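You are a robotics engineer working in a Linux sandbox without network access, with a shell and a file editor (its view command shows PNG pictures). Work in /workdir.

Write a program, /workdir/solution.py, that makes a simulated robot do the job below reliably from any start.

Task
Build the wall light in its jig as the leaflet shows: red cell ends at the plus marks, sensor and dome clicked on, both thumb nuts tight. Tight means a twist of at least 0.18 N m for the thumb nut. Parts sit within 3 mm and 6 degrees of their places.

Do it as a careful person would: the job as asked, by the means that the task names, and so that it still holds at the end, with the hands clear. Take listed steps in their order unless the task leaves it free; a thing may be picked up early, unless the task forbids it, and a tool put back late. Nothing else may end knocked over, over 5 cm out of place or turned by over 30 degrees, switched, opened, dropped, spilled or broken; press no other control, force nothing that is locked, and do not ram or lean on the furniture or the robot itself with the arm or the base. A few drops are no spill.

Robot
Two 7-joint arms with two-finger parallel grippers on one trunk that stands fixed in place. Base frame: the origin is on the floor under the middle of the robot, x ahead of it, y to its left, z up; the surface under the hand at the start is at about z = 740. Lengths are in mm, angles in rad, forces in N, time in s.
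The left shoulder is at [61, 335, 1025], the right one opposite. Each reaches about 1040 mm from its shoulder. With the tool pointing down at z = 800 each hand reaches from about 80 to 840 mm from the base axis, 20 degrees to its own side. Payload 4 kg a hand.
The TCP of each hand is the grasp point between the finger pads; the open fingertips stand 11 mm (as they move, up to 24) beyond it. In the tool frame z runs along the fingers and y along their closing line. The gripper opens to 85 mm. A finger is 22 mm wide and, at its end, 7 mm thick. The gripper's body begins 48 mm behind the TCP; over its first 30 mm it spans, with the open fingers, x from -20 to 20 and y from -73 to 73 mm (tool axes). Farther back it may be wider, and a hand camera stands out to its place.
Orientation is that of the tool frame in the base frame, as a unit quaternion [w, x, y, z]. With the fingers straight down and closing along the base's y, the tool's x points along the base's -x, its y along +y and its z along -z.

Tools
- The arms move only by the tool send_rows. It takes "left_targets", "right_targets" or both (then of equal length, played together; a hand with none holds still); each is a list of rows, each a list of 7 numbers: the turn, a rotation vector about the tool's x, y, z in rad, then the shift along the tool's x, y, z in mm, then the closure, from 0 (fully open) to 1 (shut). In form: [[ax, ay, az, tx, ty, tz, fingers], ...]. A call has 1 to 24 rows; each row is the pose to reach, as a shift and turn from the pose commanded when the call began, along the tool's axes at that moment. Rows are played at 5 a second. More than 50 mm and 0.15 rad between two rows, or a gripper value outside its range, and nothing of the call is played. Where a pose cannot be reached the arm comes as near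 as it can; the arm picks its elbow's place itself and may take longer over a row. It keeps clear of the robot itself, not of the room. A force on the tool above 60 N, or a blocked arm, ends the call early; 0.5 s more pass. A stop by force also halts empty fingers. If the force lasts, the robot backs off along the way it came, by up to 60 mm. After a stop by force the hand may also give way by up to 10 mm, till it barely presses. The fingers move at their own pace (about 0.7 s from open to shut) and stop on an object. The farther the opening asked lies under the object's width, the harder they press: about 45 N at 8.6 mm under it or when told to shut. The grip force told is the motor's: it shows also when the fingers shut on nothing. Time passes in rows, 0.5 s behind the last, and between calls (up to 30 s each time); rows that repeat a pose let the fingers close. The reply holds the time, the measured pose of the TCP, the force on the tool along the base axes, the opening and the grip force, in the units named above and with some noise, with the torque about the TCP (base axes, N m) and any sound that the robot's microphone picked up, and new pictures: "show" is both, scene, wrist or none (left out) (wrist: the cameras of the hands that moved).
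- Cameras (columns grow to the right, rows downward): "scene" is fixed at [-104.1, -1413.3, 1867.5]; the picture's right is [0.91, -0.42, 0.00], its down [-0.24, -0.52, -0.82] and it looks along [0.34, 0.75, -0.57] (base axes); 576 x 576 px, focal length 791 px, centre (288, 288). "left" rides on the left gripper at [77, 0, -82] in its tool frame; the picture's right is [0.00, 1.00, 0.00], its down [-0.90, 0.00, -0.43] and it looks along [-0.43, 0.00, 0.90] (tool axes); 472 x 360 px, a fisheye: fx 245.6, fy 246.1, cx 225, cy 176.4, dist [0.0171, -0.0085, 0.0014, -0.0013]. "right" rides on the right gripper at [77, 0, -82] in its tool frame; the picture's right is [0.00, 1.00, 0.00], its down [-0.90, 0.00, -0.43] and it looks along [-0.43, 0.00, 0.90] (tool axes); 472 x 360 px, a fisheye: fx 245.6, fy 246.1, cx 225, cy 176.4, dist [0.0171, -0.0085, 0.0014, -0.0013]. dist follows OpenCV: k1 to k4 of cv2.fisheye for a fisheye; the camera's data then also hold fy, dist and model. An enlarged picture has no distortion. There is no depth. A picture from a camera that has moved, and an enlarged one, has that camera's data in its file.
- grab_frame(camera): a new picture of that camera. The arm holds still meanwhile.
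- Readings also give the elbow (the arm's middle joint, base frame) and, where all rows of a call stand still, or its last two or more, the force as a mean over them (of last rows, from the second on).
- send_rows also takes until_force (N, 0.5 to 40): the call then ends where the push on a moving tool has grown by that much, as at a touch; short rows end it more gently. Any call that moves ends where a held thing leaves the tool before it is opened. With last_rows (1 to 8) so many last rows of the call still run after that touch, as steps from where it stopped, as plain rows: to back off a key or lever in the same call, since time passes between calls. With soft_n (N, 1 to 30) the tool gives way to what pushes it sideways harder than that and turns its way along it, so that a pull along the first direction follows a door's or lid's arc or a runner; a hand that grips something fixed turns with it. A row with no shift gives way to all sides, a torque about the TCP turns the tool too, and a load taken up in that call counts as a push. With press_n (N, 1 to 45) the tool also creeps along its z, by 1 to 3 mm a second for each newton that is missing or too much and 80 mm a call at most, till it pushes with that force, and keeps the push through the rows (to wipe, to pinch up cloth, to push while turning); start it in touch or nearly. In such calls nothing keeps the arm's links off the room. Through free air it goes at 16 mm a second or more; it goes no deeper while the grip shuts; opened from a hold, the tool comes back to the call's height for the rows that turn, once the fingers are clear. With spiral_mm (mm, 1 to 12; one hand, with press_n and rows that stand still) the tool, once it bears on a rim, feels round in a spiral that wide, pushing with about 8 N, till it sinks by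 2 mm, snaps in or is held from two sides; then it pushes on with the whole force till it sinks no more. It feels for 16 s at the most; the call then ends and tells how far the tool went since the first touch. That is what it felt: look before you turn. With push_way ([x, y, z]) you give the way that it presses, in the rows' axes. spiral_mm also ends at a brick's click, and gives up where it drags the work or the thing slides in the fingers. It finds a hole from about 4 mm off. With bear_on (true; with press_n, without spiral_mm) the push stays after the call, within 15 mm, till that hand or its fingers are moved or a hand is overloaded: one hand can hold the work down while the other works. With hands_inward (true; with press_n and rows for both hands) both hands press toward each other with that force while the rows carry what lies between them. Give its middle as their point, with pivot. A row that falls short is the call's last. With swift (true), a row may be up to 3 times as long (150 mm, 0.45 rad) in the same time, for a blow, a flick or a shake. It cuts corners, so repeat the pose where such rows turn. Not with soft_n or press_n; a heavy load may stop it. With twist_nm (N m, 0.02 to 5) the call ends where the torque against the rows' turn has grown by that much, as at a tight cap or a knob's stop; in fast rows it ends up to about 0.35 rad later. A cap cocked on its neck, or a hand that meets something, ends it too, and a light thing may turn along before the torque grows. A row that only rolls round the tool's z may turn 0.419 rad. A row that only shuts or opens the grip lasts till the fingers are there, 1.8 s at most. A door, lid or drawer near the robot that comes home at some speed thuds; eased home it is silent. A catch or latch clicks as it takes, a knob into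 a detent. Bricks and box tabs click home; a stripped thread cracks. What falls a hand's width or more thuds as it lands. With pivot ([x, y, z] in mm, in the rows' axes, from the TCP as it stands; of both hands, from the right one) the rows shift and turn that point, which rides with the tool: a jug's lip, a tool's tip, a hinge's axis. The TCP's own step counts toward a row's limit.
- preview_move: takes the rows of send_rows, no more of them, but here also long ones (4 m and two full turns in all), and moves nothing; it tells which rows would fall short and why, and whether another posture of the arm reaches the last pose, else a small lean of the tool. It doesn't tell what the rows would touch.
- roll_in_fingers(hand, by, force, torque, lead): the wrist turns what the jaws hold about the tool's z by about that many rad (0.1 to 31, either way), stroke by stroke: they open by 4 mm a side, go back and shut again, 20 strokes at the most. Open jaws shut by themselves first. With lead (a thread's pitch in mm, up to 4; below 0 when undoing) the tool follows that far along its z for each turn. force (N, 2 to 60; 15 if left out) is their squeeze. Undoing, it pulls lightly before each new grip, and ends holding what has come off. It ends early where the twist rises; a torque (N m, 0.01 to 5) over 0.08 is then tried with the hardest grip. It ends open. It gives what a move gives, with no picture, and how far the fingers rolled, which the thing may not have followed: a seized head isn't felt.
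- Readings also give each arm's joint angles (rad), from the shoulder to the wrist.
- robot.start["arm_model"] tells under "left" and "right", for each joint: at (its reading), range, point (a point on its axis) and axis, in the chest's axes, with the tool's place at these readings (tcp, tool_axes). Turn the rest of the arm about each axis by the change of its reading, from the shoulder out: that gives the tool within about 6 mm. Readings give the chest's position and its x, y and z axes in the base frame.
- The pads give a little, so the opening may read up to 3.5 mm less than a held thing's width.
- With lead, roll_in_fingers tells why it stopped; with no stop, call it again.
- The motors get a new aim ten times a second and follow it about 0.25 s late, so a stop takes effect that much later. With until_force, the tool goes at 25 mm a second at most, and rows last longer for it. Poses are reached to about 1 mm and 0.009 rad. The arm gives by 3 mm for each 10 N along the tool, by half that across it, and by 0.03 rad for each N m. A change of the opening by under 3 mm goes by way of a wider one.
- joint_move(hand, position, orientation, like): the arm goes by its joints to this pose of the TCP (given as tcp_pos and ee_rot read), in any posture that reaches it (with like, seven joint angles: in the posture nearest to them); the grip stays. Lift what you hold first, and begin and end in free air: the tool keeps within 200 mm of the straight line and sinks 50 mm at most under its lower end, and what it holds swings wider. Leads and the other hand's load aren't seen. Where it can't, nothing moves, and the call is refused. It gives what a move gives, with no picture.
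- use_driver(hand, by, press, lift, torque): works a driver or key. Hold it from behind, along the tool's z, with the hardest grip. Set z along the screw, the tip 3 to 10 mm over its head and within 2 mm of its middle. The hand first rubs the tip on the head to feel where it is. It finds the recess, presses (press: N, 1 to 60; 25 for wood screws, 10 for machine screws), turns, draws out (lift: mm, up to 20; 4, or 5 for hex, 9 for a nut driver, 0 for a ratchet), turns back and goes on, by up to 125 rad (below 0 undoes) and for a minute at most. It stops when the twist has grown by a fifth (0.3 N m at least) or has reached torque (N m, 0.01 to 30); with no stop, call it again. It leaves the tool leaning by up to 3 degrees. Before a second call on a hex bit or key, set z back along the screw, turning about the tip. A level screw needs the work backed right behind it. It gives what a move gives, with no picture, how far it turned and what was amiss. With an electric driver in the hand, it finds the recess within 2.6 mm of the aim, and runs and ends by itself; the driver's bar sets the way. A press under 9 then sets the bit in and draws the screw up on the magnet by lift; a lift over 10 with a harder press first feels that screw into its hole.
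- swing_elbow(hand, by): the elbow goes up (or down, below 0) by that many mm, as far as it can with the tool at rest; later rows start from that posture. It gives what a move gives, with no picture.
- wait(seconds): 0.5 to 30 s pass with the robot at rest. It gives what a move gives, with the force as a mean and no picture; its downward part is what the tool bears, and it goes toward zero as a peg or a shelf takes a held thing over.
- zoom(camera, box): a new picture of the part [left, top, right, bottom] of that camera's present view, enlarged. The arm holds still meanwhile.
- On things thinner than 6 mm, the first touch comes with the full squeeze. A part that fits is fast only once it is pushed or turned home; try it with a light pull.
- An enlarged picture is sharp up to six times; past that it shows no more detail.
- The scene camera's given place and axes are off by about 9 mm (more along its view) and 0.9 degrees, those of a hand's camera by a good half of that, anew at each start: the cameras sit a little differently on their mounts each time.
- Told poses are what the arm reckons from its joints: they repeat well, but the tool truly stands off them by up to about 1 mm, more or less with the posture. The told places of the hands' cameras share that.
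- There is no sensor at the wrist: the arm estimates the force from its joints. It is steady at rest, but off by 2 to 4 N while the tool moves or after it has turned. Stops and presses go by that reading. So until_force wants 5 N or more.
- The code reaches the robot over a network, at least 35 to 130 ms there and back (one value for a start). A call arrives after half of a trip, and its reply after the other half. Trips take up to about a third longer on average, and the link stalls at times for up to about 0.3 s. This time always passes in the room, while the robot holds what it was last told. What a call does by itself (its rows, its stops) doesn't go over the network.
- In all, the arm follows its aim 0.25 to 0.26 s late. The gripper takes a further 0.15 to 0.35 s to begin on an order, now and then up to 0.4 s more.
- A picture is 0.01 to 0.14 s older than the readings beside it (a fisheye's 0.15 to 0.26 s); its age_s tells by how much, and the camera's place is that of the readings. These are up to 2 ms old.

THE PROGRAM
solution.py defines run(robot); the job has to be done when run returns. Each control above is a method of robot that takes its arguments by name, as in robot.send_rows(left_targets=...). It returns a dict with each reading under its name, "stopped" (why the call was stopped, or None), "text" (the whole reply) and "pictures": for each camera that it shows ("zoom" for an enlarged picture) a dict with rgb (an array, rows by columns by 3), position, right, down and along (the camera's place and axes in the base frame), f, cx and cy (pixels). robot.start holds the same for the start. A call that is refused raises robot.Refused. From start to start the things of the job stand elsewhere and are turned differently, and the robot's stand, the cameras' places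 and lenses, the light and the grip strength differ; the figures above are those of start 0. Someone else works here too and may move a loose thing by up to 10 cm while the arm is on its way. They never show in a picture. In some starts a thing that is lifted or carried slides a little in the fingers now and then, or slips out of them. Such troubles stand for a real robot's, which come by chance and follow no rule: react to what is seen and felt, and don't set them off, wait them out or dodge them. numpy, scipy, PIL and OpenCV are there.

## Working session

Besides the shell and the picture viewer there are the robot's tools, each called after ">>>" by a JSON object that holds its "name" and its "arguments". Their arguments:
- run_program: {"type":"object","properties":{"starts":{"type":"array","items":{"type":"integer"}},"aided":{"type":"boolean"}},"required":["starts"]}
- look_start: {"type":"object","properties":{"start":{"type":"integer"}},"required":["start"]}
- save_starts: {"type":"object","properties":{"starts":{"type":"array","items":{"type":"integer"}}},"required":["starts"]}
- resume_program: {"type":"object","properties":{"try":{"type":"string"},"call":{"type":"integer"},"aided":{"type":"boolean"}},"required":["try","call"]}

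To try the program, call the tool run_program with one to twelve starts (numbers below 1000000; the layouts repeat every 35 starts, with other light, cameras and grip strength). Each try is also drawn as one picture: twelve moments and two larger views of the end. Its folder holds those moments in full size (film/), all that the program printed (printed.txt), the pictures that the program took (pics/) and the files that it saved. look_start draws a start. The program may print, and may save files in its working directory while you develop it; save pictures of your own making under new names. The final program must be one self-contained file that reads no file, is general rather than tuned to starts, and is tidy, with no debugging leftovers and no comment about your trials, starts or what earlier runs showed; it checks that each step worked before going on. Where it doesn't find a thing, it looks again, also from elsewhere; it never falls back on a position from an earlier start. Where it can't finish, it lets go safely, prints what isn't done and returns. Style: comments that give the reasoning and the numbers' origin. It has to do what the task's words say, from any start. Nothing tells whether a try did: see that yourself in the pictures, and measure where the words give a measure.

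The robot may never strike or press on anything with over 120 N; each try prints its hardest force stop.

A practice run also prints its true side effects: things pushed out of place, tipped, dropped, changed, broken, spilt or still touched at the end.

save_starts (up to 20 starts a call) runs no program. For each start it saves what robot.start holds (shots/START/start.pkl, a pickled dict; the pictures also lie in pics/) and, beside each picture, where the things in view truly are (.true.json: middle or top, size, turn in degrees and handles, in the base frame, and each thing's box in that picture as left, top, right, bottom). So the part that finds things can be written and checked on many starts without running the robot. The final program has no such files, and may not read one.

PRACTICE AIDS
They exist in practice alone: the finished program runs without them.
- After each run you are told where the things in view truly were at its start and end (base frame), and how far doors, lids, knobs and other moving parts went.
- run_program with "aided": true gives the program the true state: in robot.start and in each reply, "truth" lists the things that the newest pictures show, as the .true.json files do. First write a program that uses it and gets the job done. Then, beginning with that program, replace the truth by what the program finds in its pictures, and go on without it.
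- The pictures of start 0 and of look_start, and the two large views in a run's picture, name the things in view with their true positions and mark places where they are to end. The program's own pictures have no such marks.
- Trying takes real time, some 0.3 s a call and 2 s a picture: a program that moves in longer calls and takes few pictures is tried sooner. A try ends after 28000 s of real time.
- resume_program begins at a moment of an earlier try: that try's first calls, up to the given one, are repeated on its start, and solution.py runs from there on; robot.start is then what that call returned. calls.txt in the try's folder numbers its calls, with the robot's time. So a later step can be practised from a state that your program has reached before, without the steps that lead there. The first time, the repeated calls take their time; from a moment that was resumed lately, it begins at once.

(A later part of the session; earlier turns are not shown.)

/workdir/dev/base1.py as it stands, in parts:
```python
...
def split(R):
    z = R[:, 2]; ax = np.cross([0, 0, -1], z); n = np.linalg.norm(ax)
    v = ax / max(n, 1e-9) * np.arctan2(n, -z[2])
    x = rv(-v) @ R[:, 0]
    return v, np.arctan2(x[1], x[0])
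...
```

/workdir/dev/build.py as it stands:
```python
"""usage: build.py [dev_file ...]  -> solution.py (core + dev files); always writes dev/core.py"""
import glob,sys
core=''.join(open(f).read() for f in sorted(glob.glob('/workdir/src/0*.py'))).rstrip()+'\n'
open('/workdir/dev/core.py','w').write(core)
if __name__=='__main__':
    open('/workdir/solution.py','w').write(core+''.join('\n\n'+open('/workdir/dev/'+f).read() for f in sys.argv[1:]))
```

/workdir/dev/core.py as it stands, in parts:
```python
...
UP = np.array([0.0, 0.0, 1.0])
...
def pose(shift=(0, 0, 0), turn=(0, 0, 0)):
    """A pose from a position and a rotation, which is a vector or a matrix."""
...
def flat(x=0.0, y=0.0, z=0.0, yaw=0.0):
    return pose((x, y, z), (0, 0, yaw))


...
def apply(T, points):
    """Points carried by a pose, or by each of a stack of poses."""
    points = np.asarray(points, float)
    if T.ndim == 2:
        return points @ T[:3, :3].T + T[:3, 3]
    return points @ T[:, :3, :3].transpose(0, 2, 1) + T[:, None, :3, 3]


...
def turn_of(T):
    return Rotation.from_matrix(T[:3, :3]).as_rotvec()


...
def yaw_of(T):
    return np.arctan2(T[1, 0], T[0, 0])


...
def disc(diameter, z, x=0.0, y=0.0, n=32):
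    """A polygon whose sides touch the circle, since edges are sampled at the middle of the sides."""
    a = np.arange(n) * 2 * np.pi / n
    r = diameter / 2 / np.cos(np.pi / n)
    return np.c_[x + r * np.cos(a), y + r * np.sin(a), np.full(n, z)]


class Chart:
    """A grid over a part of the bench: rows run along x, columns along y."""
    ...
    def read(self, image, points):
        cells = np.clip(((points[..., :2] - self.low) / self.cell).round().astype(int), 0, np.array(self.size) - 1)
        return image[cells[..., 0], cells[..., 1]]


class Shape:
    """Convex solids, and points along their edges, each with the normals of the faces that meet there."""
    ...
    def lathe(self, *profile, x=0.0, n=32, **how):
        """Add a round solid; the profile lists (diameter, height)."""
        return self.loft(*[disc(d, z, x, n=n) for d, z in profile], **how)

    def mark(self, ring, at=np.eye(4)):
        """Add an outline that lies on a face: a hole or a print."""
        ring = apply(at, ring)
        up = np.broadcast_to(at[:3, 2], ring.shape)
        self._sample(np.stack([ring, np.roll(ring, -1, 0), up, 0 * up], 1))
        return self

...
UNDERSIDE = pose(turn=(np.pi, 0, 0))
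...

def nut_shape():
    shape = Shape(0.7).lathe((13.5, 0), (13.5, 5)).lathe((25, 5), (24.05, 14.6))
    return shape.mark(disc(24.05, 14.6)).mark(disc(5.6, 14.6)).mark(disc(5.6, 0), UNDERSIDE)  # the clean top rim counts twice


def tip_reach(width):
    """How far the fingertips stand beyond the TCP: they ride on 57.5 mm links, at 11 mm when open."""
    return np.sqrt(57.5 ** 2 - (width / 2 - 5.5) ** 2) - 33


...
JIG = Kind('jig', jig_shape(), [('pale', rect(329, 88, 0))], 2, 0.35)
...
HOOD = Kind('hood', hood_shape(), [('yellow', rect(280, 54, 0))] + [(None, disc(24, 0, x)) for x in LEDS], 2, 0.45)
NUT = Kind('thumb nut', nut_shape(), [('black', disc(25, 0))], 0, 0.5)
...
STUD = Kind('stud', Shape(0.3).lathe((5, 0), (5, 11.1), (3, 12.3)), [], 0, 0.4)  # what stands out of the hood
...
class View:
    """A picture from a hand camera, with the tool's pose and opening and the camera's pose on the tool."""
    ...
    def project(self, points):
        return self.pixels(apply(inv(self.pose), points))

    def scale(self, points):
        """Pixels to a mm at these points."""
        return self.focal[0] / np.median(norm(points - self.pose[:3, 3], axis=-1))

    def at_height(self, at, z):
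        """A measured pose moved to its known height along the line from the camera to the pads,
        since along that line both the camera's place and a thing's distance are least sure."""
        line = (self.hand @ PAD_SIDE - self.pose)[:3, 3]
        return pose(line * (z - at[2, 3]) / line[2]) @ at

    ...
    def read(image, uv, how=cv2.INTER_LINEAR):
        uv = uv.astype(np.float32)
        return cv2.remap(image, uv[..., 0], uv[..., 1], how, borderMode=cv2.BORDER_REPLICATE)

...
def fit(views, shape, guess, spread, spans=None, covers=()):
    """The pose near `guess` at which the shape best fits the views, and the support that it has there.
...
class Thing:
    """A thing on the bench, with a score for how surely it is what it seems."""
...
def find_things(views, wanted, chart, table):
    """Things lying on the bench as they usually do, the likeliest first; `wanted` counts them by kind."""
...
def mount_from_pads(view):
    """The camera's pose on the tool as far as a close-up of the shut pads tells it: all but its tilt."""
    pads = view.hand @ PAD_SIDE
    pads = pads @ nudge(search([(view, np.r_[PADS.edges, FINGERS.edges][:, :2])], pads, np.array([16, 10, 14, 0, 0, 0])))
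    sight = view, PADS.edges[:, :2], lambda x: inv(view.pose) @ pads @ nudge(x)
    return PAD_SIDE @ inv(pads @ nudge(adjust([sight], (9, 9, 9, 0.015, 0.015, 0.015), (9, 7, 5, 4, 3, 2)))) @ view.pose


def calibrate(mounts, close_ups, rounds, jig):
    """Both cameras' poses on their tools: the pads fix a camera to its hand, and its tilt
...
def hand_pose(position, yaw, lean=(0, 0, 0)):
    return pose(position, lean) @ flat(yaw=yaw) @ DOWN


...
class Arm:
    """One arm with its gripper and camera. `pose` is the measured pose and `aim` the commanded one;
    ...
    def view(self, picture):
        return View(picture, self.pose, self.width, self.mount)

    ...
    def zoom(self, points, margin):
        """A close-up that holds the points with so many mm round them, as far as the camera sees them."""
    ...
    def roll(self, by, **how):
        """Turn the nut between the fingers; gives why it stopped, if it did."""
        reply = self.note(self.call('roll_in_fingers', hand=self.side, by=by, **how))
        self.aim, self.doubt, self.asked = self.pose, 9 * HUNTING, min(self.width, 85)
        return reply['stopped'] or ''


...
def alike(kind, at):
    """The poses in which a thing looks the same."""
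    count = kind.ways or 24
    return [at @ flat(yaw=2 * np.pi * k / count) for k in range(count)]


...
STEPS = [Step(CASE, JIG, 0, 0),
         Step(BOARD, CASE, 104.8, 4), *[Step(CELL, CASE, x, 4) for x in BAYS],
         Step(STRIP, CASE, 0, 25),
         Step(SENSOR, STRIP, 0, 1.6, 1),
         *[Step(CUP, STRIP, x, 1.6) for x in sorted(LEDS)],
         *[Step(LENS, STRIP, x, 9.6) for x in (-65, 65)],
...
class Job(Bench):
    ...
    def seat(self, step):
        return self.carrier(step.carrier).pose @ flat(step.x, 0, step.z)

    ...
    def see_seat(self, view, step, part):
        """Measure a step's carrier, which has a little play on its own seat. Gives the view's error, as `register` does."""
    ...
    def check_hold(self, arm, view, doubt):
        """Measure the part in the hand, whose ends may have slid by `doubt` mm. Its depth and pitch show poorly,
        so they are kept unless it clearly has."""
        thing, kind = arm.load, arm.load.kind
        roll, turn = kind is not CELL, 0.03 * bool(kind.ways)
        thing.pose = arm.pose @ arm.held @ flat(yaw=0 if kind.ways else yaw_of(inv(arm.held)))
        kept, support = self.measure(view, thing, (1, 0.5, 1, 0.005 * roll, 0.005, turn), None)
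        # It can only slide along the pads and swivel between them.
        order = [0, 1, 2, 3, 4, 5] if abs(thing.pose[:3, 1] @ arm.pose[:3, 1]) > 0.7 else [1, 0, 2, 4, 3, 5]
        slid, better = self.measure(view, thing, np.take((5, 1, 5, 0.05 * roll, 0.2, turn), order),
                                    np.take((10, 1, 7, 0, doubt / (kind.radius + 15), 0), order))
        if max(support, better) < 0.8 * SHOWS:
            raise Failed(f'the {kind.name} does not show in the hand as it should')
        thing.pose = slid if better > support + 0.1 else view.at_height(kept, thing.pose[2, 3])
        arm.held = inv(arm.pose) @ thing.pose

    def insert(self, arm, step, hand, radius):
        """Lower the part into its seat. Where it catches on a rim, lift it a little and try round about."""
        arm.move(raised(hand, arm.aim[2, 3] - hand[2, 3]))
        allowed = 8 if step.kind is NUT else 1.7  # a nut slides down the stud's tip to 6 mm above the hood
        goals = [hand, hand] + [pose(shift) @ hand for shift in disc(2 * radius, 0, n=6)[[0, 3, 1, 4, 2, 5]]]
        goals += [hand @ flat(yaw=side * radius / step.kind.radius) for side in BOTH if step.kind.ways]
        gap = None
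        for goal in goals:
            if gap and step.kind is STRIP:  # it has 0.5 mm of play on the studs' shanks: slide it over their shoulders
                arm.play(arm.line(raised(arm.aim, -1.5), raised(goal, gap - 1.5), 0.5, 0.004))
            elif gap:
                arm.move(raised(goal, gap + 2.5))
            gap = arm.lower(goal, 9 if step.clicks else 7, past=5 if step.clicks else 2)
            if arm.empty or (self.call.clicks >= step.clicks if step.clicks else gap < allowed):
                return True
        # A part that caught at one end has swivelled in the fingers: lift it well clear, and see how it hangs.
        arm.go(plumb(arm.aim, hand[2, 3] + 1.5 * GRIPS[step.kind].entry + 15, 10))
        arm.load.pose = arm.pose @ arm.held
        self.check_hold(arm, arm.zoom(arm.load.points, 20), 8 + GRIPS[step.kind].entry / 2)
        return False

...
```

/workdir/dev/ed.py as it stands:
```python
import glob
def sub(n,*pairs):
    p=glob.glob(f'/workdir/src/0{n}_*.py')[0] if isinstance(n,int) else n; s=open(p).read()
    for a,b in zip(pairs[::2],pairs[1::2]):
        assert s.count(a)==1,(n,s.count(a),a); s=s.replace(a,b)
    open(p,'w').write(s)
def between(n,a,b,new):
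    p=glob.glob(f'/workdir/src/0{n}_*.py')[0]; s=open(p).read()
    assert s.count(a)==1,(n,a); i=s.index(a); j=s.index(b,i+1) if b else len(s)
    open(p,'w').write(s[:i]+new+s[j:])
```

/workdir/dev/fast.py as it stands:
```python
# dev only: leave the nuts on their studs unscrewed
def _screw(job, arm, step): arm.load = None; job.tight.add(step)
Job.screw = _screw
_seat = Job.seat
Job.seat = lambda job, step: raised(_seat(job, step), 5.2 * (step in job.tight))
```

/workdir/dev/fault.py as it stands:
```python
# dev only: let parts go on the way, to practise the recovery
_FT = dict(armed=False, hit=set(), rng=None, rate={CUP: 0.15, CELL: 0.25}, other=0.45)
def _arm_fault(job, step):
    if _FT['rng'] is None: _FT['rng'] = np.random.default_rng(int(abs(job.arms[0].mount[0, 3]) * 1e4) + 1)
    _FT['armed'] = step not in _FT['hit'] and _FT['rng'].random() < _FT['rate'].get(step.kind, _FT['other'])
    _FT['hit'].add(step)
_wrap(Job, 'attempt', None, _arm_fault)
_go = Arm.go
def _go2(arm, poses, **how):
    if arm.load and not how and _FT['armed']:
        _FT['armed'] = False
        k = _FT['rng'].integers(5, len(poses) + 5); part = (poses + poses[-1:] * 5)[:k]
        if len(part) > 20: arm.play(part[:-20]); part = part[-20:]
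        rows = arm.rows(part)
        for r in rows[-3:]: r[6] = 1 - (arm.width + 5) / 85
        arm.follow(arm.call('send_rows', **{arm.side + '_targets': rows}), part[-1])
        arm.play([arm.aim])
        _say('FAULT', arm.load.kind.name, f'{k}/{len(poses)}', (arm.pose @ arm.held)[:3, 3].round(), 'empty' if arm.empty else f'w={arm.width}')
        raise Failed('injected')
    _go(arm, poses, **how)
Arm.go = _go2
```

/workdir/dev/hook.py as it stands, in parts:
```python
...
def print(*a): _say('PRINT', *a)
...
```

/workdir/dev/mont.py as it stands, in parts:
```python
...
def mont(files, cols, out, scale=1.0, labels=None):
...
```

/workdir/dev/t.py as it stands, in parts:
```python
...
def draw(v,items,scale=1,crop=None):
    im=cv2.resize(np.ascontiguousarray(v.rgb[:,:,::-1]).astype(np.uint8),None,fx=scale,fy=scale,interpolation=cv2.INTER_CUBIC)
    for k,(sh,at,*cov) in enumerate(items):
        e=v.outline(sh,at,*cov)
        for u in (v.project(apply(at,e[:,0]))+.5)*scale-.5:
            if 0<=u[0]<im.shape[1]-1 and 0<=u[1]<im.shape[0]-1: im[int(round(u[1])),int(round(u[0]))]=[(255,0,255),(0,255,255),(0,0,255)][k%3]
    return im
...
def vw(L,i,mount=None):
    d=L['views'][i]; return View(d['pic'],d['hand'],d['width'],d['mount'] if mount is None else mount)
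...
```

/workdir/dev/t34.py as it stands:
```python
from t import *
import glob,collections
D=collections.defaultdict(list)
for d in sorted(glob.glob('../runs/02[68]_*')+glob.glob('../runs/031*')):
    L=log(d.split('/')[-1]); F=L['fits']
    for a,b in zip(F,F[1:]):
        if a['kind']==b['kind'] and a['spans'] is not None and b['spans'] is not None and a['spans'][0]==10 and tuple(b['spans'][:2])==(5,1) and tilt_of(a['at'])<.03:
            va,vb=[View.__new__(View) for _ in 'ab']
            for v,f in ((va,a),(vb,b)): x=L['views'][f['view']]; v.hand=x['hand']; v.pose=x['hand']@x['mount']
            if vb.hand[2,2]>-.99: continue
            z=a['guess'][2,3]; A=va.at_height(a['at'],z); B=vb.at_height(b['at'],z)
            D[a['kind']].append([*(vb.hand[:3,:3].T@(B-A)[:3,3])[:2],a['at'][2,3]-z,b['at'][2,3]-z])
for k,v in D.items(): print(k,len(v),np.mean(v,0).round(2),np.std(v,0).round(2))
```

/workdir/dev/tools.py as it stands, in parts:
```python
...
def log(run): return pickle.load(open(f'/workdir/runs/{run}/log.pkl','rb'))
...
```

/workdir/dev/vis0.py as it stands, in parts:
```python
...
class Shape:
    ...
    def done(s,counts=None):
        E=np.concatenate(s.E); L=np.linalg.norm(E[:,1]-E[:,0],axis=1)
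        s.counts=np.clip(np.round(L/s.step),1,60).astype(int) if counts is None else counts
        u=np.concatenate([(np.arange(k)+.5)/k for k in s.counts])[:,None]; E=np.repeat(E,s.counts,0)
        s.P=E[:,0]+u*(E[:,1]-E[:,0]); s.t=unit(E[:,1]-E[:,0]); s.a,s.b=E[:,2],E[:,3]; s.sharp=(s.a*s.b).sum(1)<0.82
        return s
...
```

```bash
cd /workdir/dev; cat > t35.py <<'E'
from t import *
ims=[]
for run,ids in (('026_start12',(88,89,90)),('026_start15',(102,103,104))):
    L=log(run)
    for i in ids:
        f=L['fits'][i]; v=vw(L,f['view']); at,m=fit([v],NUT.shape,f['guess'],f['spread'],f['spans'])
        v.rgb=np.clip(v.rgb*2.5,0,255); im=draw(v,[(NUT.shape,at)],2); c=(v.project(apply(at,(0,0,8)))*2).astype(int); h=int(17*v.scale(at[:3,3])*2)
        im=cv2.copyMakeBorder(im,400,400,400,400,0)[400+c[1]-h:400+c[1]+h,400+c[0]-h:400+c[0]+h]; ims.append(cv2.resize(im,(440,440),interpolation=cv2.INTER_AREA)); print(m)
mont(ims,3,'/workdir/tmp/m.png',1,list('abcdef'))
E
python t35.py
```

```text
0.5948082375306418
0.5786747413656326
0.5265571063005623
0.5076725303523572
0.43930355793706355
0.41295727013501743
```

View /workdir/tmp/m.png

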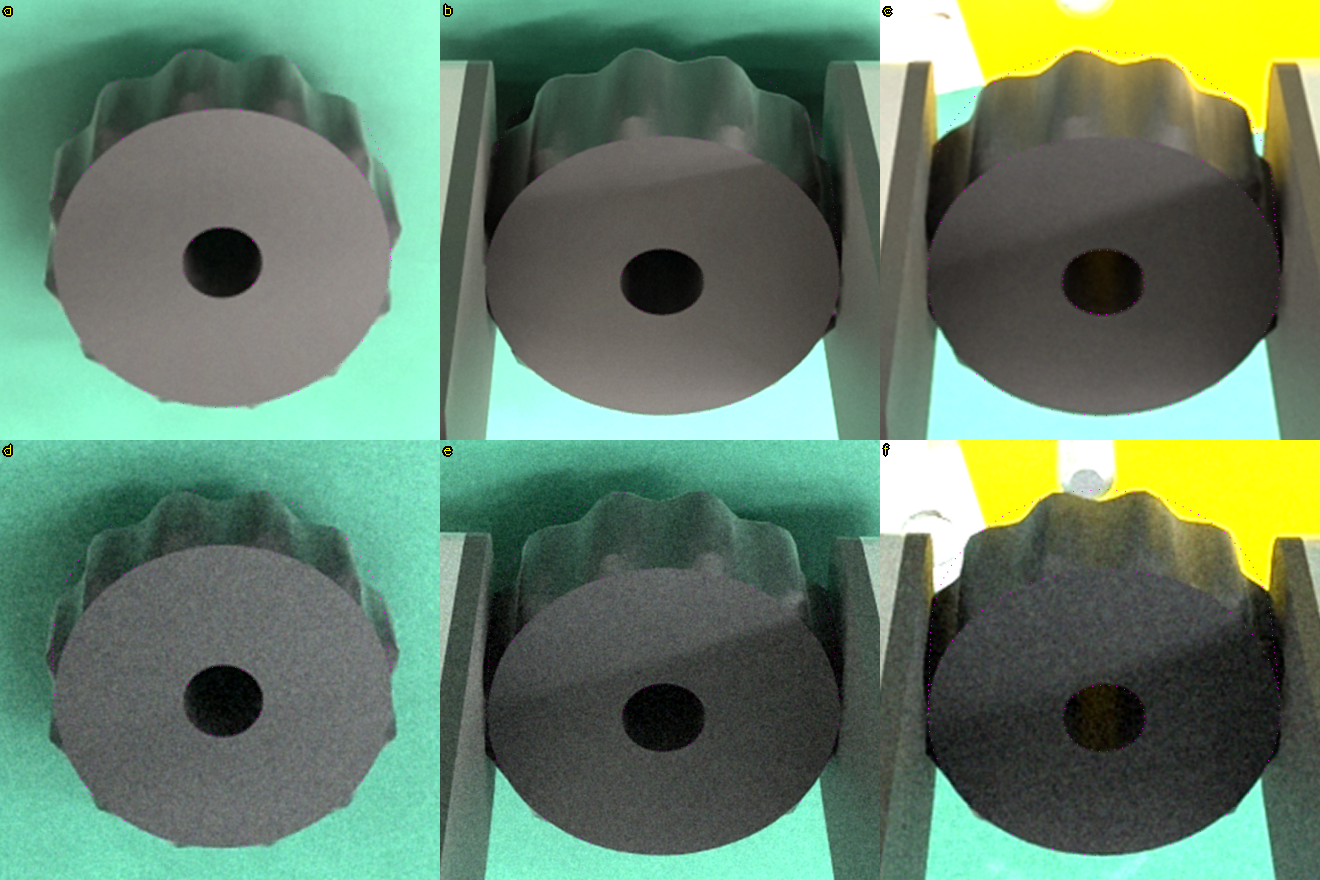

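```bash
cd /workdir/dev; cat > /tmp/e.py <<'E'
from ed import *
between(2,"def nut_shape","def tip_reach",'''def nut_shape():
    """The top rim counts twice, since it is clean where the sides are fluted."""
    shape = Shape(0.7).lathe((13.5, 0), (13.5, 5.4)).lathe((25, 5.4), (24, 15))
    return shape.mark(disc(24, 15)).mark(disc(5.6, 15)).mark(disc(5.6, 0), UNDERSIDE)


''')
sub(8,'''lift it a little and try round about."""''','''lift it a little and try round about,
        first along the camera's view, where the aim is least sure."""''',
"""        allowed = 8 if step.kind is NUT else 1.7  # a nut slides down the stud's tip to 6 mm above the hood
        goals = [hand, hand] + [pose(shift) @ hand for shift in disc(2 * radius, 0, n=6)[[0, 3, 1, 4, 2, 5]]]
""","""        allowed = 7.5 if step.kind is NUT else 1.7  # a nut slides down the stud's tip to 5 mm above the hood
        ring = apply(flat(yaw=yaw_of(hand)), disc(2 * radius, 0, n=6))[[3, 0, 2, 5, 4, 1]]
        goals = [hand, hand] + [pose(shift) @ hand for shift in ring]
""",
"""            if arm.empty or (self""","""            if step.kind is NUT and gap < allowed:  # on the very edge of the tip it dips and springs back
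                gap = arm.lower(goal, 7)
            if arm.empty or (self""")
E
PYTHONPATH=. python /tmp/e.py; python t34.py | grep nut >/dev/null; cat > x41.py <<'E'
def run(robot):
    np.set_printoptions(suppress=True, precision=1)
    job = Job(robot); arm = job.arms[1]; arm.asked = 16.2
    out = open('out.txt', 'w')
    def look(tag):
        r = robot.zoom(camera='right', box=[150, 170, 300, 320])
        print(tag, arm.pose[:3, 3], arm.force, arm.width, arm.squeeze, [(t['name'][-4:], t['centre'], t.get('tilt'), t['foot_top_z']) for t in r.get('truth', []) if t['name'] in ('thumb nut', 'back case') and t['centre'][1] < 100], file=out, flush=True)
    lower = Arm.lower
    def low(*a, **k):
        g = lower(*a, **k); look(round(g, 1)); return g
    Arm.lower = low
    print(job.insert(arm, STEPS[17], hand_pose((535.4, -87.1, 821.2), 0), 0.8), file=out)
    look(arm.roll(4.0, torque=0.21, lead=0.8))
E
python build.py x41.py
```

```text
(no output)
```

>>> {"name": "resume_program", "arguments": {"try": "040_start41", "call": 340, "aided": true}}

```text
start 41: the program crashed; ended at 795 s after 27 calls; force stops 0; side effects: wl nut is still touched; picture: runs/044_start41/film.png
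truly, at the start (base frame, mm): back case middle [632.0, 239.0, 771.0], turned -90.0 degrees; light hood middle [609.0, -127.0, 761.0], turned 88.0 degrees; lamp strip middle [715.0, 140.0, 755.0], turned -90.0 degrees; lithium cell middle [386.0, 279.0, 749.0], turned 106.0 degrees; lithium cell middle [508.0, 314.0, 753.0], turned 0.0 degrees; lithium cell middle [510.0, 214.0, 749.0], turned 0.0 degrees; driver board middle [449.0, 451.0, 749.0], turned 110.0 degrees; reflector cup middle [587.0, -374.0, 748.0], turned -5.0 degrees; reflector cup middle [687.0, -47.0, 748.0], turned 142.0 degrees; reflector cup middle [692.0, -238.0, 748.0], turned -169.0 degrees; reflector cup middle [412.0, -57.0, 748.0], turned 66.0 degrees; reflector cup middle [541.0, -317.0, 748.0], turned -131.0 degrees; reflector cup middle [817.0, -310.0, 748.0], turned 43.0 degrees; triple lens middle [424.0, 79.0, 745.0], turned 84.0 degrees; triple lens middle [689.0, -150.0, 745.0], turned 99.0 degrees; sensor block middle [447.0, 181.0, 749.0], turned 100.0 degrees
truly, at the end (base frame, mm): back case middle [533.0, 40.0, 777.0], turned -90.0 degrees; light hood middle [534.0, 40.0, 779.0], turned 90.0 degrees; triple lens middle [535.0, 105.0, 786.0], turned 90.0 degrees; triple lens middle [535.0, -25.0, 786.0], turned 90.0 degrees; sensor dome middle [534.0, 40.0, 805.0], turned -4.0 degrees; thumb nut middle [533.0, 167.0, 803.0], turned -39.0 degrees; thumb nut middle [536.0, -86.0, 838.0], turned 167.0 degrees; wall light leaflet middle [880.0, -38.0, 873.0], turned -87.0 degrees
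Traceback (most recent call last):
  File "solution.py", line 1982, in run
    print(job.insert(arm, STEPS[17], hand_pose((535.4, -87.1, 821.2), 0), 0.8), file=out)
          ~~~~~~~~~~^^^^^^^^^^^^^^^^^^^^^^^^^^^^^^^^^^^^^^^^^^^^^^^^^^^^^^^^^^
  File "solution.py", line 1817, in insert
    arm.load.pose = arm.pose @ arm.held
                    ~~~~~~~~~^~~~~~~~~~
ValueError: matmul: Input operand 1 does not have enough dimensions (has 0, gufunc core with signature (n?,k),(k,m?)->(n?,m?) requires 1)
```

```bash
cd /workdir; cat runs/044_start41/out.txt
```

```text
10.9 [535.  -87.3 832.1] [-1.  -1.9  0.1] 24.9 25.4 [('case', [533.0, 40.0, 777.0], 0, [746.0, 807.0]), (' nut', [535.0, -87.0, 815.0], 1, [807.0, 822.0])]
11.3 [535.2 -87.  832.5] [-0.8 -1.7 -0.2] 24.9 25.4 [('case', [533.0, 40.0, 777.0], 0, [746.0, 807.0]), (' nut', [535.0, -87.0, 815.0], 1, [807.0, 823.0])]
10.8 [534.8 -87.3 832. ] [0.  0.3 1.6] 24.9 25.4 [('case', [533.0, 40.0, 777.0], 0, [746.0, 807.0]), (' nut', [535.0, -87.0, 814.0], 1, [807.0, 822.0])]
11.3 [536.6 -86.8 832.5] [-1.9  1.6 -1. ] 24.9 25.0 [('case', [533.0, 40.0, 777.0], 0, [746.0, 807.0]), (' nut', [537.0, -87.0, 815.0], 1, [807.0, 823.0])]
10.8 [534.9 -86.4 832. ] [-0.7  0.2  3. ] 24.9 25.5 [('case', [533.0, 40.0, 777.0], 0, [746.0, 807.0]), (' nut', [535.0, -86.0, 815.0], 1, [807.0, 822.0])]
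11.2 [535.7 -87.3 832.4] [-1.   0.6  2.5] 24.9 25.2 [('case', [533.0, 40.0, 777.0], 0, [746.0, 807.0]), (' nut', [536.0, -87.0, 815.0], 1, [807.0, 823.0])]
11.3 [535.4 -87.8 832.5] [ 1.1 -0.6  3.9] 24.9 25.3 [('case', [533.0, 40.0, 777.0], 0, [746.0, 807.0]), (' nut', [535.0, -87.0, 815.0], 1, [807.0, 823.0])]
11.3 [535.9 -86.5 832.5] [ 0.9 -0.6  0.4] 24.9 25.4 [('case', [533.0, 40.0, 777.0], 0, [746.0, 807.0]), (' nut', [536.0, -86.0, 815.0], 1, [807.0, 823.0])]
```

```bash
cd /workdir/dev; ls ../runs/040_start41/pics | head -30 | grep png | tr '\n' ' '; cat > t36.py <<'E'
from t import *
import glob
from PIL import Image
R='../runs/040_start41/pics/'
s=log('026_start12')['start']; p=s['pictures']['right']
NOM=inv(pose(s['right_tcp_pos'],Rotation.from_quat(np.roll(s['right_ee_rot'],-1)).as_matrix()))@pose(p['position'],Rotation.from_matrix(np.array([p['right'],p['down'],p['along']]).T).as_matrix()); print(NOM)
def V(n,w,m=None):
    d=json.load(open(R+n+'.json')); d['rgb']=np.array(Image.open(R+n+'.png').convert('RGB'))
    cam=pose(d['position'],Rotation.from_matrix(np.array([d['right'],d['down'],d['along']]).T).as_matrix())
    return View(d,cam@inv(NOM),w,NOM if m is None else m)
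names=[f.split('/')[-1][:-4] for f in sorted(glob.glob(R+'*.png')) if 'scene' not in f][:10]
print(names)
E
python t36.py
```

```text
000_left.png 000_right.png 000_scene.png 001_left.png 001_right.png 002_zoom.png 003_zoom.png 004_left.png 004_right.png 005_left.png 005_right.png 010_zoom.png 011_left.png 015_zoom.png 017_zoom.png [[ -0.     -0.902  -0.431  76.7  ]
 [  1.     -0.002   0.003   0.9  ]
 [ -0.003  -0.431   0.902 -81.1  ]
 [  0.      0.      0.      1.   ]]
['000_left', '000_right', '001_left', '001_right', '002_zoom', '003_zoom', '004_left', '004_right', '005_left', '005_right']
```

>>> {"name": "save_starts", "arguments": {"starts": [41]}}

```text
shots/41: start.pkl, pics/000_scene.true.json, pics/000_right.true.json, pics/000_left.true.json
```

```bash
cd /workdir/dev; cat > t36.py <<'E'
from t import *
from PIL import Image
R='../runs/040_start41/pics/'
s=pickle.load(open('../shots/41/start.pkl','rb'))
N={k:Arm(None,s,k).mount for k in ('left','right')}
def V(n,w,side='right',m=None):
    d=json.load(open(R+n+'.json')); d['rgb']=np.array(Image.open(R+n+'.png').convert('RGB'))
    cam=pose(d['position'],Rotation.from_matrix(np.array([d['right'],d['down'],d['along']]).T).as_matrix())
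    return View(d,cam@inv(N[side]),w,N[side] if m is None else m)
SS=('left','right')
pads=[V('002_zoom',0,'left'),V('003_zoom',0)]; M=[mount_from_pads(p) for p in pads]
rounds=[[V(f'{n}_{k}',w,k,m) for k,m in zip(SS,M)] for n,w in (('000',85),('001',0),('004',85),('005',85))]
ch=Chart((180,-660),(1060,720),2); jig=find_things(sum(rounds,[]),{JIG:1},ch,740)[0]
M=calibrate(M,pads,rounds,jig.pose); print(jig.pose[:3,3])
ims=[]
for a,b,c in (('377','380','382'),('479','482','484')):
    va,vb,vc=V(a+'_zoom',43,m=M[1]),V(b+'_zoom',25,m=M[1]),V(c+'_zoom',25,m=M[1])
    g=flat(*vb.hand[:2,3],740); print('hand',vb.hand[:3,3],vc.hand[:3,3])
    for v in (va,vb):
        at,m=fit([v],NUT.shape,g,(9,9,2,.003,.003,0),(5,5,0,0,0,0)); print(' nut',at[:3,3],v.at_height(at,740)[:3,3],m)
    g=vc.hand@inv(vb.hand)@vb.at_height(at,740); at,m=fit([vc],NUT.shape,g,(1,.5,1,.005,.005,0)); print(' in hand',g[:3,3],at[:3,3],m)
    nut,m=fit([vc],NUT.shape,g,(5,1,5,.05,.2,0),(10,1,7,0,.3,0)); print(' slid',nut[:3,3],turn_of(nut),m)
    for x in (533,534,535):
        st,m=fit([vc],STUD.shape,flat(x,-87,794.8),(.7,.7,0,0,0,0),(1.5,1.5,0,0,0,0),[(NUT.shape,nut)]); print(' stud',st[:3,3],m)
    h,m=fit([vc],HOOD.shape,flat(534,40,757.8,np.pi/2),(2,2,1,0,0,.005),(2,2,0,0,0,0),[(NUT.shape,nut)]); print(' hood',apply(h,(-127,0,37)),m)
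    j,m=fit([vc],JIG.shape,flat(533,40,745.8,np.pi/2),(2,2,1,0,0,.005),(3,3,0,0,0,0),[(NUT.shape,nut),(HOOD.shape,h)]); print(' jig',apply(j,(-127,0,0)),m)
    ims.append(draw(vc,[(NUT.shape,nut),(STUD.shape,st),(HOOD.shape,h)],1))
mont(ims,2,'/workdir/tmp/m.png',1,['a','b'])
E
python t36.py
```

```text
[534.116  39.689 745.8  ]
hand [419.931  -1.858 767.576] [533.816 -89.499 855.888]
 nut [419.903  -1.331 739.352] [420.424  -1.353 740.   ] 0.5726844752121275
 nut [420.518  -1.963 740.762] [419.906  -1.936 740.   ] 0.5080120722671961
 in hand [533.858 -89.407 828.312] [533.802 -89.399 830.094] 0.5009050858482866
 slid [533.527 -89.451 829.969] [0.001 0.016 0.025] 0.5408332779881011
 stud [532.097 -88.63  794.8  ] 0.6150577543831394
 stud [532.517 -88.646 794.8  ] 0.5204652219494416
 stud [533.989 -88.122 794.8  ] 0.20372418889999427
 hood [532.576 -88.523 795.038] 0.6349567324287293
 jig [531.821 -88.323 746.078] 0.6177185426522813
hand [418.027  -0.561 768.292] [532.766 -88.255 856.063]
 nut [418.161  -1.03  739.288] [418.651  -1.324 740.   ] 0.5495963275126584
 nut [418.14   -0.69  739.223] [418.675  -1.011 740.   ] 0.5859197167280764
 in hand [533.425 -88.708 827.771] [533.041 -88.47  827.154] 0.5241226595849973
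 slid [532.938 -88.4   827.005] [-0.001 -0.002 -0.   ] 0.5297958077433206
 stud [532.266 -88.424 794.8  ] 0.6258838713689188
 stud [532.398 -88.489 794.8  ] 0.605647341045594
 stud [533.445 -88.303 794.8  ] 0.20849244824461835
 hood [532.302 -88.089 793.934] 0.7217334368823117
 jig [531.486 -88.217 745.687] 0.5534507106639608
```

View /workdir/tmp/m.png

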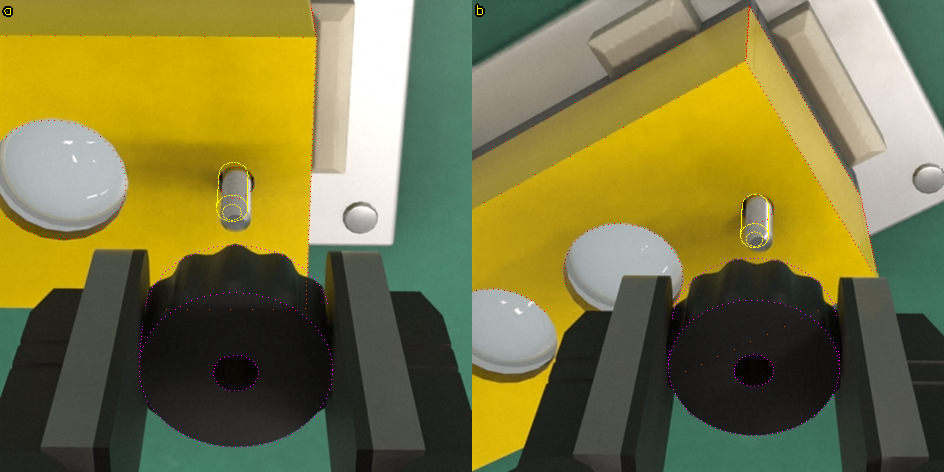

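```bash
cd /workdir/dev; cat > t37.py <<'E'
exec(open('t36.py').read().split('ims=[]')[0])
rounds=[[V(f'{n}_{k}',w,k,m) for k,m in zip(SS,M)] for n,w in (('000',85),('001',0),('004',85),('005',85))]
jig=find_things(sum(rounds,[]),{JIG:1},ch,740)[0]; jig.pose=min(alike(JIG,jig.pose),key=lambda at:at[1,0]); print(jig.pose[:3,3],yaw_of(jig.pose))
for n in ('382','484'):
    j=Job.__new__(Job); j.fixed=[jig]; j.loose=[]; j.done={}
    for st in STEPS[:-1]:
        t=Thing(st.kind,j.seat(st)); j.fixed.append(t); j.done[st]=t
    step=min(STEPS[-2:],key=lambda st:j.seat(st)[1,3]); j.fixed.pop(); j.done.popitem()
    v=V(n+'_zoom',25,m=M[1]); nut=Thing(NUT,flat(*v.hand[:3,3]-27*UP)); j.loose=[nut]
    e=j.see_seat(v,step,nut); seat=j.seat(step); s2,m=fit([v],STUD.shape,seat,(.7,.7,0,0,0,0),(1.5,1.5,0,0,0,0),[(NUT.shape,nut.pose)])
    print(STEPS.index(step),(e@seat-seat)[:3,3],seat[:3,3],s2[:3,3],m,v.at_height(e@s2,s2[2,3])[:3,3])
E
python t37.py; cat > t38.py <<'E'
from t import *
import glob,collections
D=collections.defaultdict(list)
for d in sorted(glob.glob('../runs/02[68]_*')+glob.glob('../runs/031*')):
    L=log(d.split('/')[-1]); F=L['fits']
    for a,b,c in zip(F,F[1:],F[2:]):
        if a['kind']==b['kind']==c['kind'] and a['spans'] is not None and tuple(a['spans'][:2])==(5,1) and b['spans'] is None:
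            h=[inv(L['views'][f['view']]['hand'])@f['at'] for f in (a,b,c)]
            D[a['kind']].append(np.r_[(h[1]-h[0])[[0,2],3],(h[2]-h[0])[[0,2],3]])
            if 'nut' in a['kind']: print(d[8:],D[a['kind']][-1].round(1),end=' ')
print()
for k,v in D.items(): print(k,len(v),np.median(v,0).round(2),(1.48*np.median(abs(v-np.median(v,0)),0)).round(2),np.std(v,0).round(2))
E
python t38.py
```

```text
[534.116  39.689 745.8  ]
[532.973  39.561 745.8  ] -1.573837344089656
17 [-0.76  -1.133 -0.399] [533.054 -87.416 794.8  ] [532.558 -87.508 794.8  ] 0.6208413435110682 [532.118 -88.649 794.8  ]
17 [-0.344 -0.678 -0.708] [532.645 -87.395 794.8  ] [532.252 -87.56  794.8  ] 0.617616978680638 [532.395 -88.531 794.8  ]
026_start12 [-0.4  0.4  0.2 -0.2] 026_start12 [-0.   0.   0.2 -0.1] 026_start15 [-0.3  0.3 -0.2  0.1] 026_start15 [-0.1  0.1  0.1 -0. ] 026_start17 [-0.1  0.1  0.1 -0.1] 026_start17 [ 0.  -0.1  0.1 -0.1] 026_start19 [ 0.   0.   0.1 -0.1] 026_start19 [ 0.   0.1 -0.1  0.2] 026_start2 [-0.2  0.2  0.1 -0.2] 026_start2 [-0.2  0.2  0.3 -0.4] 026_start7 [ 0.1 -0.1  0.1 -0. ] 026_start7 [-0.1  0.1  0.7 -0.9] 026_start8 [-0.1  0.2  0.7 -0.6] 026_start8 [-0.   0.1 -0.   0.1] 026_start9 [-0.2  0.3 -0.2  0.3] 026_start9 [-0.1  0.1 -0.   0.1] 028_start16 [ 0.   0.   0.7 -1. ] 028_start16 [-0.2  0.2  0.  -0.1] 028_start20 [ 0.1 -0.  -0.2  0.3] 028_start20 [-0.1  0.2  0.   0.1] 028_start22 [ 0.1 -0.  -0.   0.1] 028_start22 [0.3 1.2 0.  1.6] 031_start25 [-0.2  0.3  0.3 -0.2] 031_start33 [-0.2  0.1  0.7 -1. ] 031_start33 [-0.1  0.1 -0.1  0.1] 
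back case 20 [ 0.01 -0.01 -0.   -0.1 ] [0.02 0.06 0.02 0.13] [0.02 0.05 0.02 0.09]
driver board 20 [-0.11  0.07 -0.11  0.47] [0.24 0.22 0.33 1.3 ] [0.28 0.3  0.53 1.23]
cell 59 [-0.06  0.08 -0.16  0.18] [0.07 0.13 0.13 0.21] [0.12 0.15 1.02 0.92]
lamp strip 19 [-0. -0. -0.  0.] [0.02 0.03 0.03 0.03] [0.03 0.03 0.03 0.05]
sensor 19 [-0.23  0.35 -0.23  0.39] [0.15 0.27 0.16 0.25] [0.13 0.36 0.62 1.01]
reflector cup 111 [-0.03  0.05 -0.07  0.08] [0.1  0.12 0.12 0.16] [0.15 0.15 0.24 0.37]
lens 35 [-0.07  0.08 -0.08  0.2 ] [0.13 0.16 0.16 0.23] [0.12 0.24 0.25 0.61]
hood 13 [0.01 0.06 0.01 0.13] [0.02 0.05 0.03 0.03] [0.05 0.16 0.05 1.71]
dome 13 [ 0.07 -0.1   0.11  0.01] [0.1  0.18 0.36 0.23] [0.11 0.18 0.42 0.39]
thumb nut 25 [-0.07  0.12  0.07 -0.05] [0.14 0.11 0.16 0.2 ] [0.13 0.25 0.27 0.49]
```

```bash
cd /workdir/dev; cat > /tmp/e.py <<'E'
from ed import *
sub(8,"""        thing.pose = slid if better > support + 0.1 else view.at_height(kept, thing.pose[2, 3])
""","""        height = np.clip(thing.pose[2, 3], kept[2, 3] - 0.8, kept[2, 3] + 0.8)  # its size tells its depth to 0.4 mm
        thing.pose = slid if better > support + 0.1 else view.at_height(kept, height)
""")
E
PYTHONPATH=. python /tmp/e.py; (python t8.py 0 > /tmp/t8_0.txt 2>&1 &  python t8.py 1 > /tmp/t8_1.txt 2>&1; wait); cat /tmp/t8_0.txt /tmp/t8_1.txt | cut -c1-200; python build.py hook.py fast.py fault.py
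```

```text
0 [532 -60] cell l c6 r4 p6 | lens r c12 r0 p22 STOP w25
2 [532  90] lens r c7 r3 p0
4 [582 -10] board l c2 r0 p-6 STOP | strip l c7 r-2 p11 | lens r c6 r3 p0
6 [532  40] cell l c16 r11 p0 [510. 214. 749.]
8 [582  40] strip l c5 r-2 p0 | lens r c11 r6 p11
10 [532 -60] board l c4 r0 p11 STOP
12 [582  90] strip l c4 r-2 p0 | lens r c8 r6 p0
14 [532  40] 
16 [532  40] cell l c7 r-4 p-6
18 [632 -60] case l c16 r0 p17 STOP w19 [861. 332. 771.] | board l c1 r0 p0 STOP | strip l c17 r0 p22 w25 [815.  40. 755.]
20 [532  40] cell l c10 r8 p6 | lens r c12 r3 p22
22 [532  40] 
24 [532 -60] board l c2 r0 p0 STOP
26 [582 140] board l c7 r0 p22 STOP | lens r c8 r3 p11 | lens l c11 r-3 p22
28 [582 -10] strip l c7 r-2 p11
30 [532  40] 
32 [532  40] 
34 [582  40] board l c5 r0 p11 STOP | cell l c10 r8 p0 | strip l c5 r-2 p0
1 [532 140] lens r c14 r5 p-22
3 [582 140] board l c10 r0 p17
5 [529  55] 
7 [532 -10] lens r c11 r0 p-22
9 [534  27] board l c4 r0 p6 STOP
11 [532 -10] board l c2 r0 p0 STOP
13 [582  90] board l c4 r0 p11 STOP | lens l c9 r0 p22
15 [582  90] strip l c4 r-2 p0
17 [532  90] cell l c15 r11 p-0 [525. 266. 749.]
19 [582  90] board l c12 r0 p22 | strip l c4 r-2 p0
21 [532  90] lens r c16 r5 p-22 [ 803. -164.  745.]
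23 [532 140] lens r c14 r8 p11
25 [532 -10] 
27 [532  40] lens r c10 r6 p11
29 [582  90] case l c4 r-3 p0 | strip l c4 r-2 p0 | lens l c11 r0 p22
31 [587  76] strip l c5 r-2 p0 | sensor l c12 r0 p22
33 [532  40] 
```

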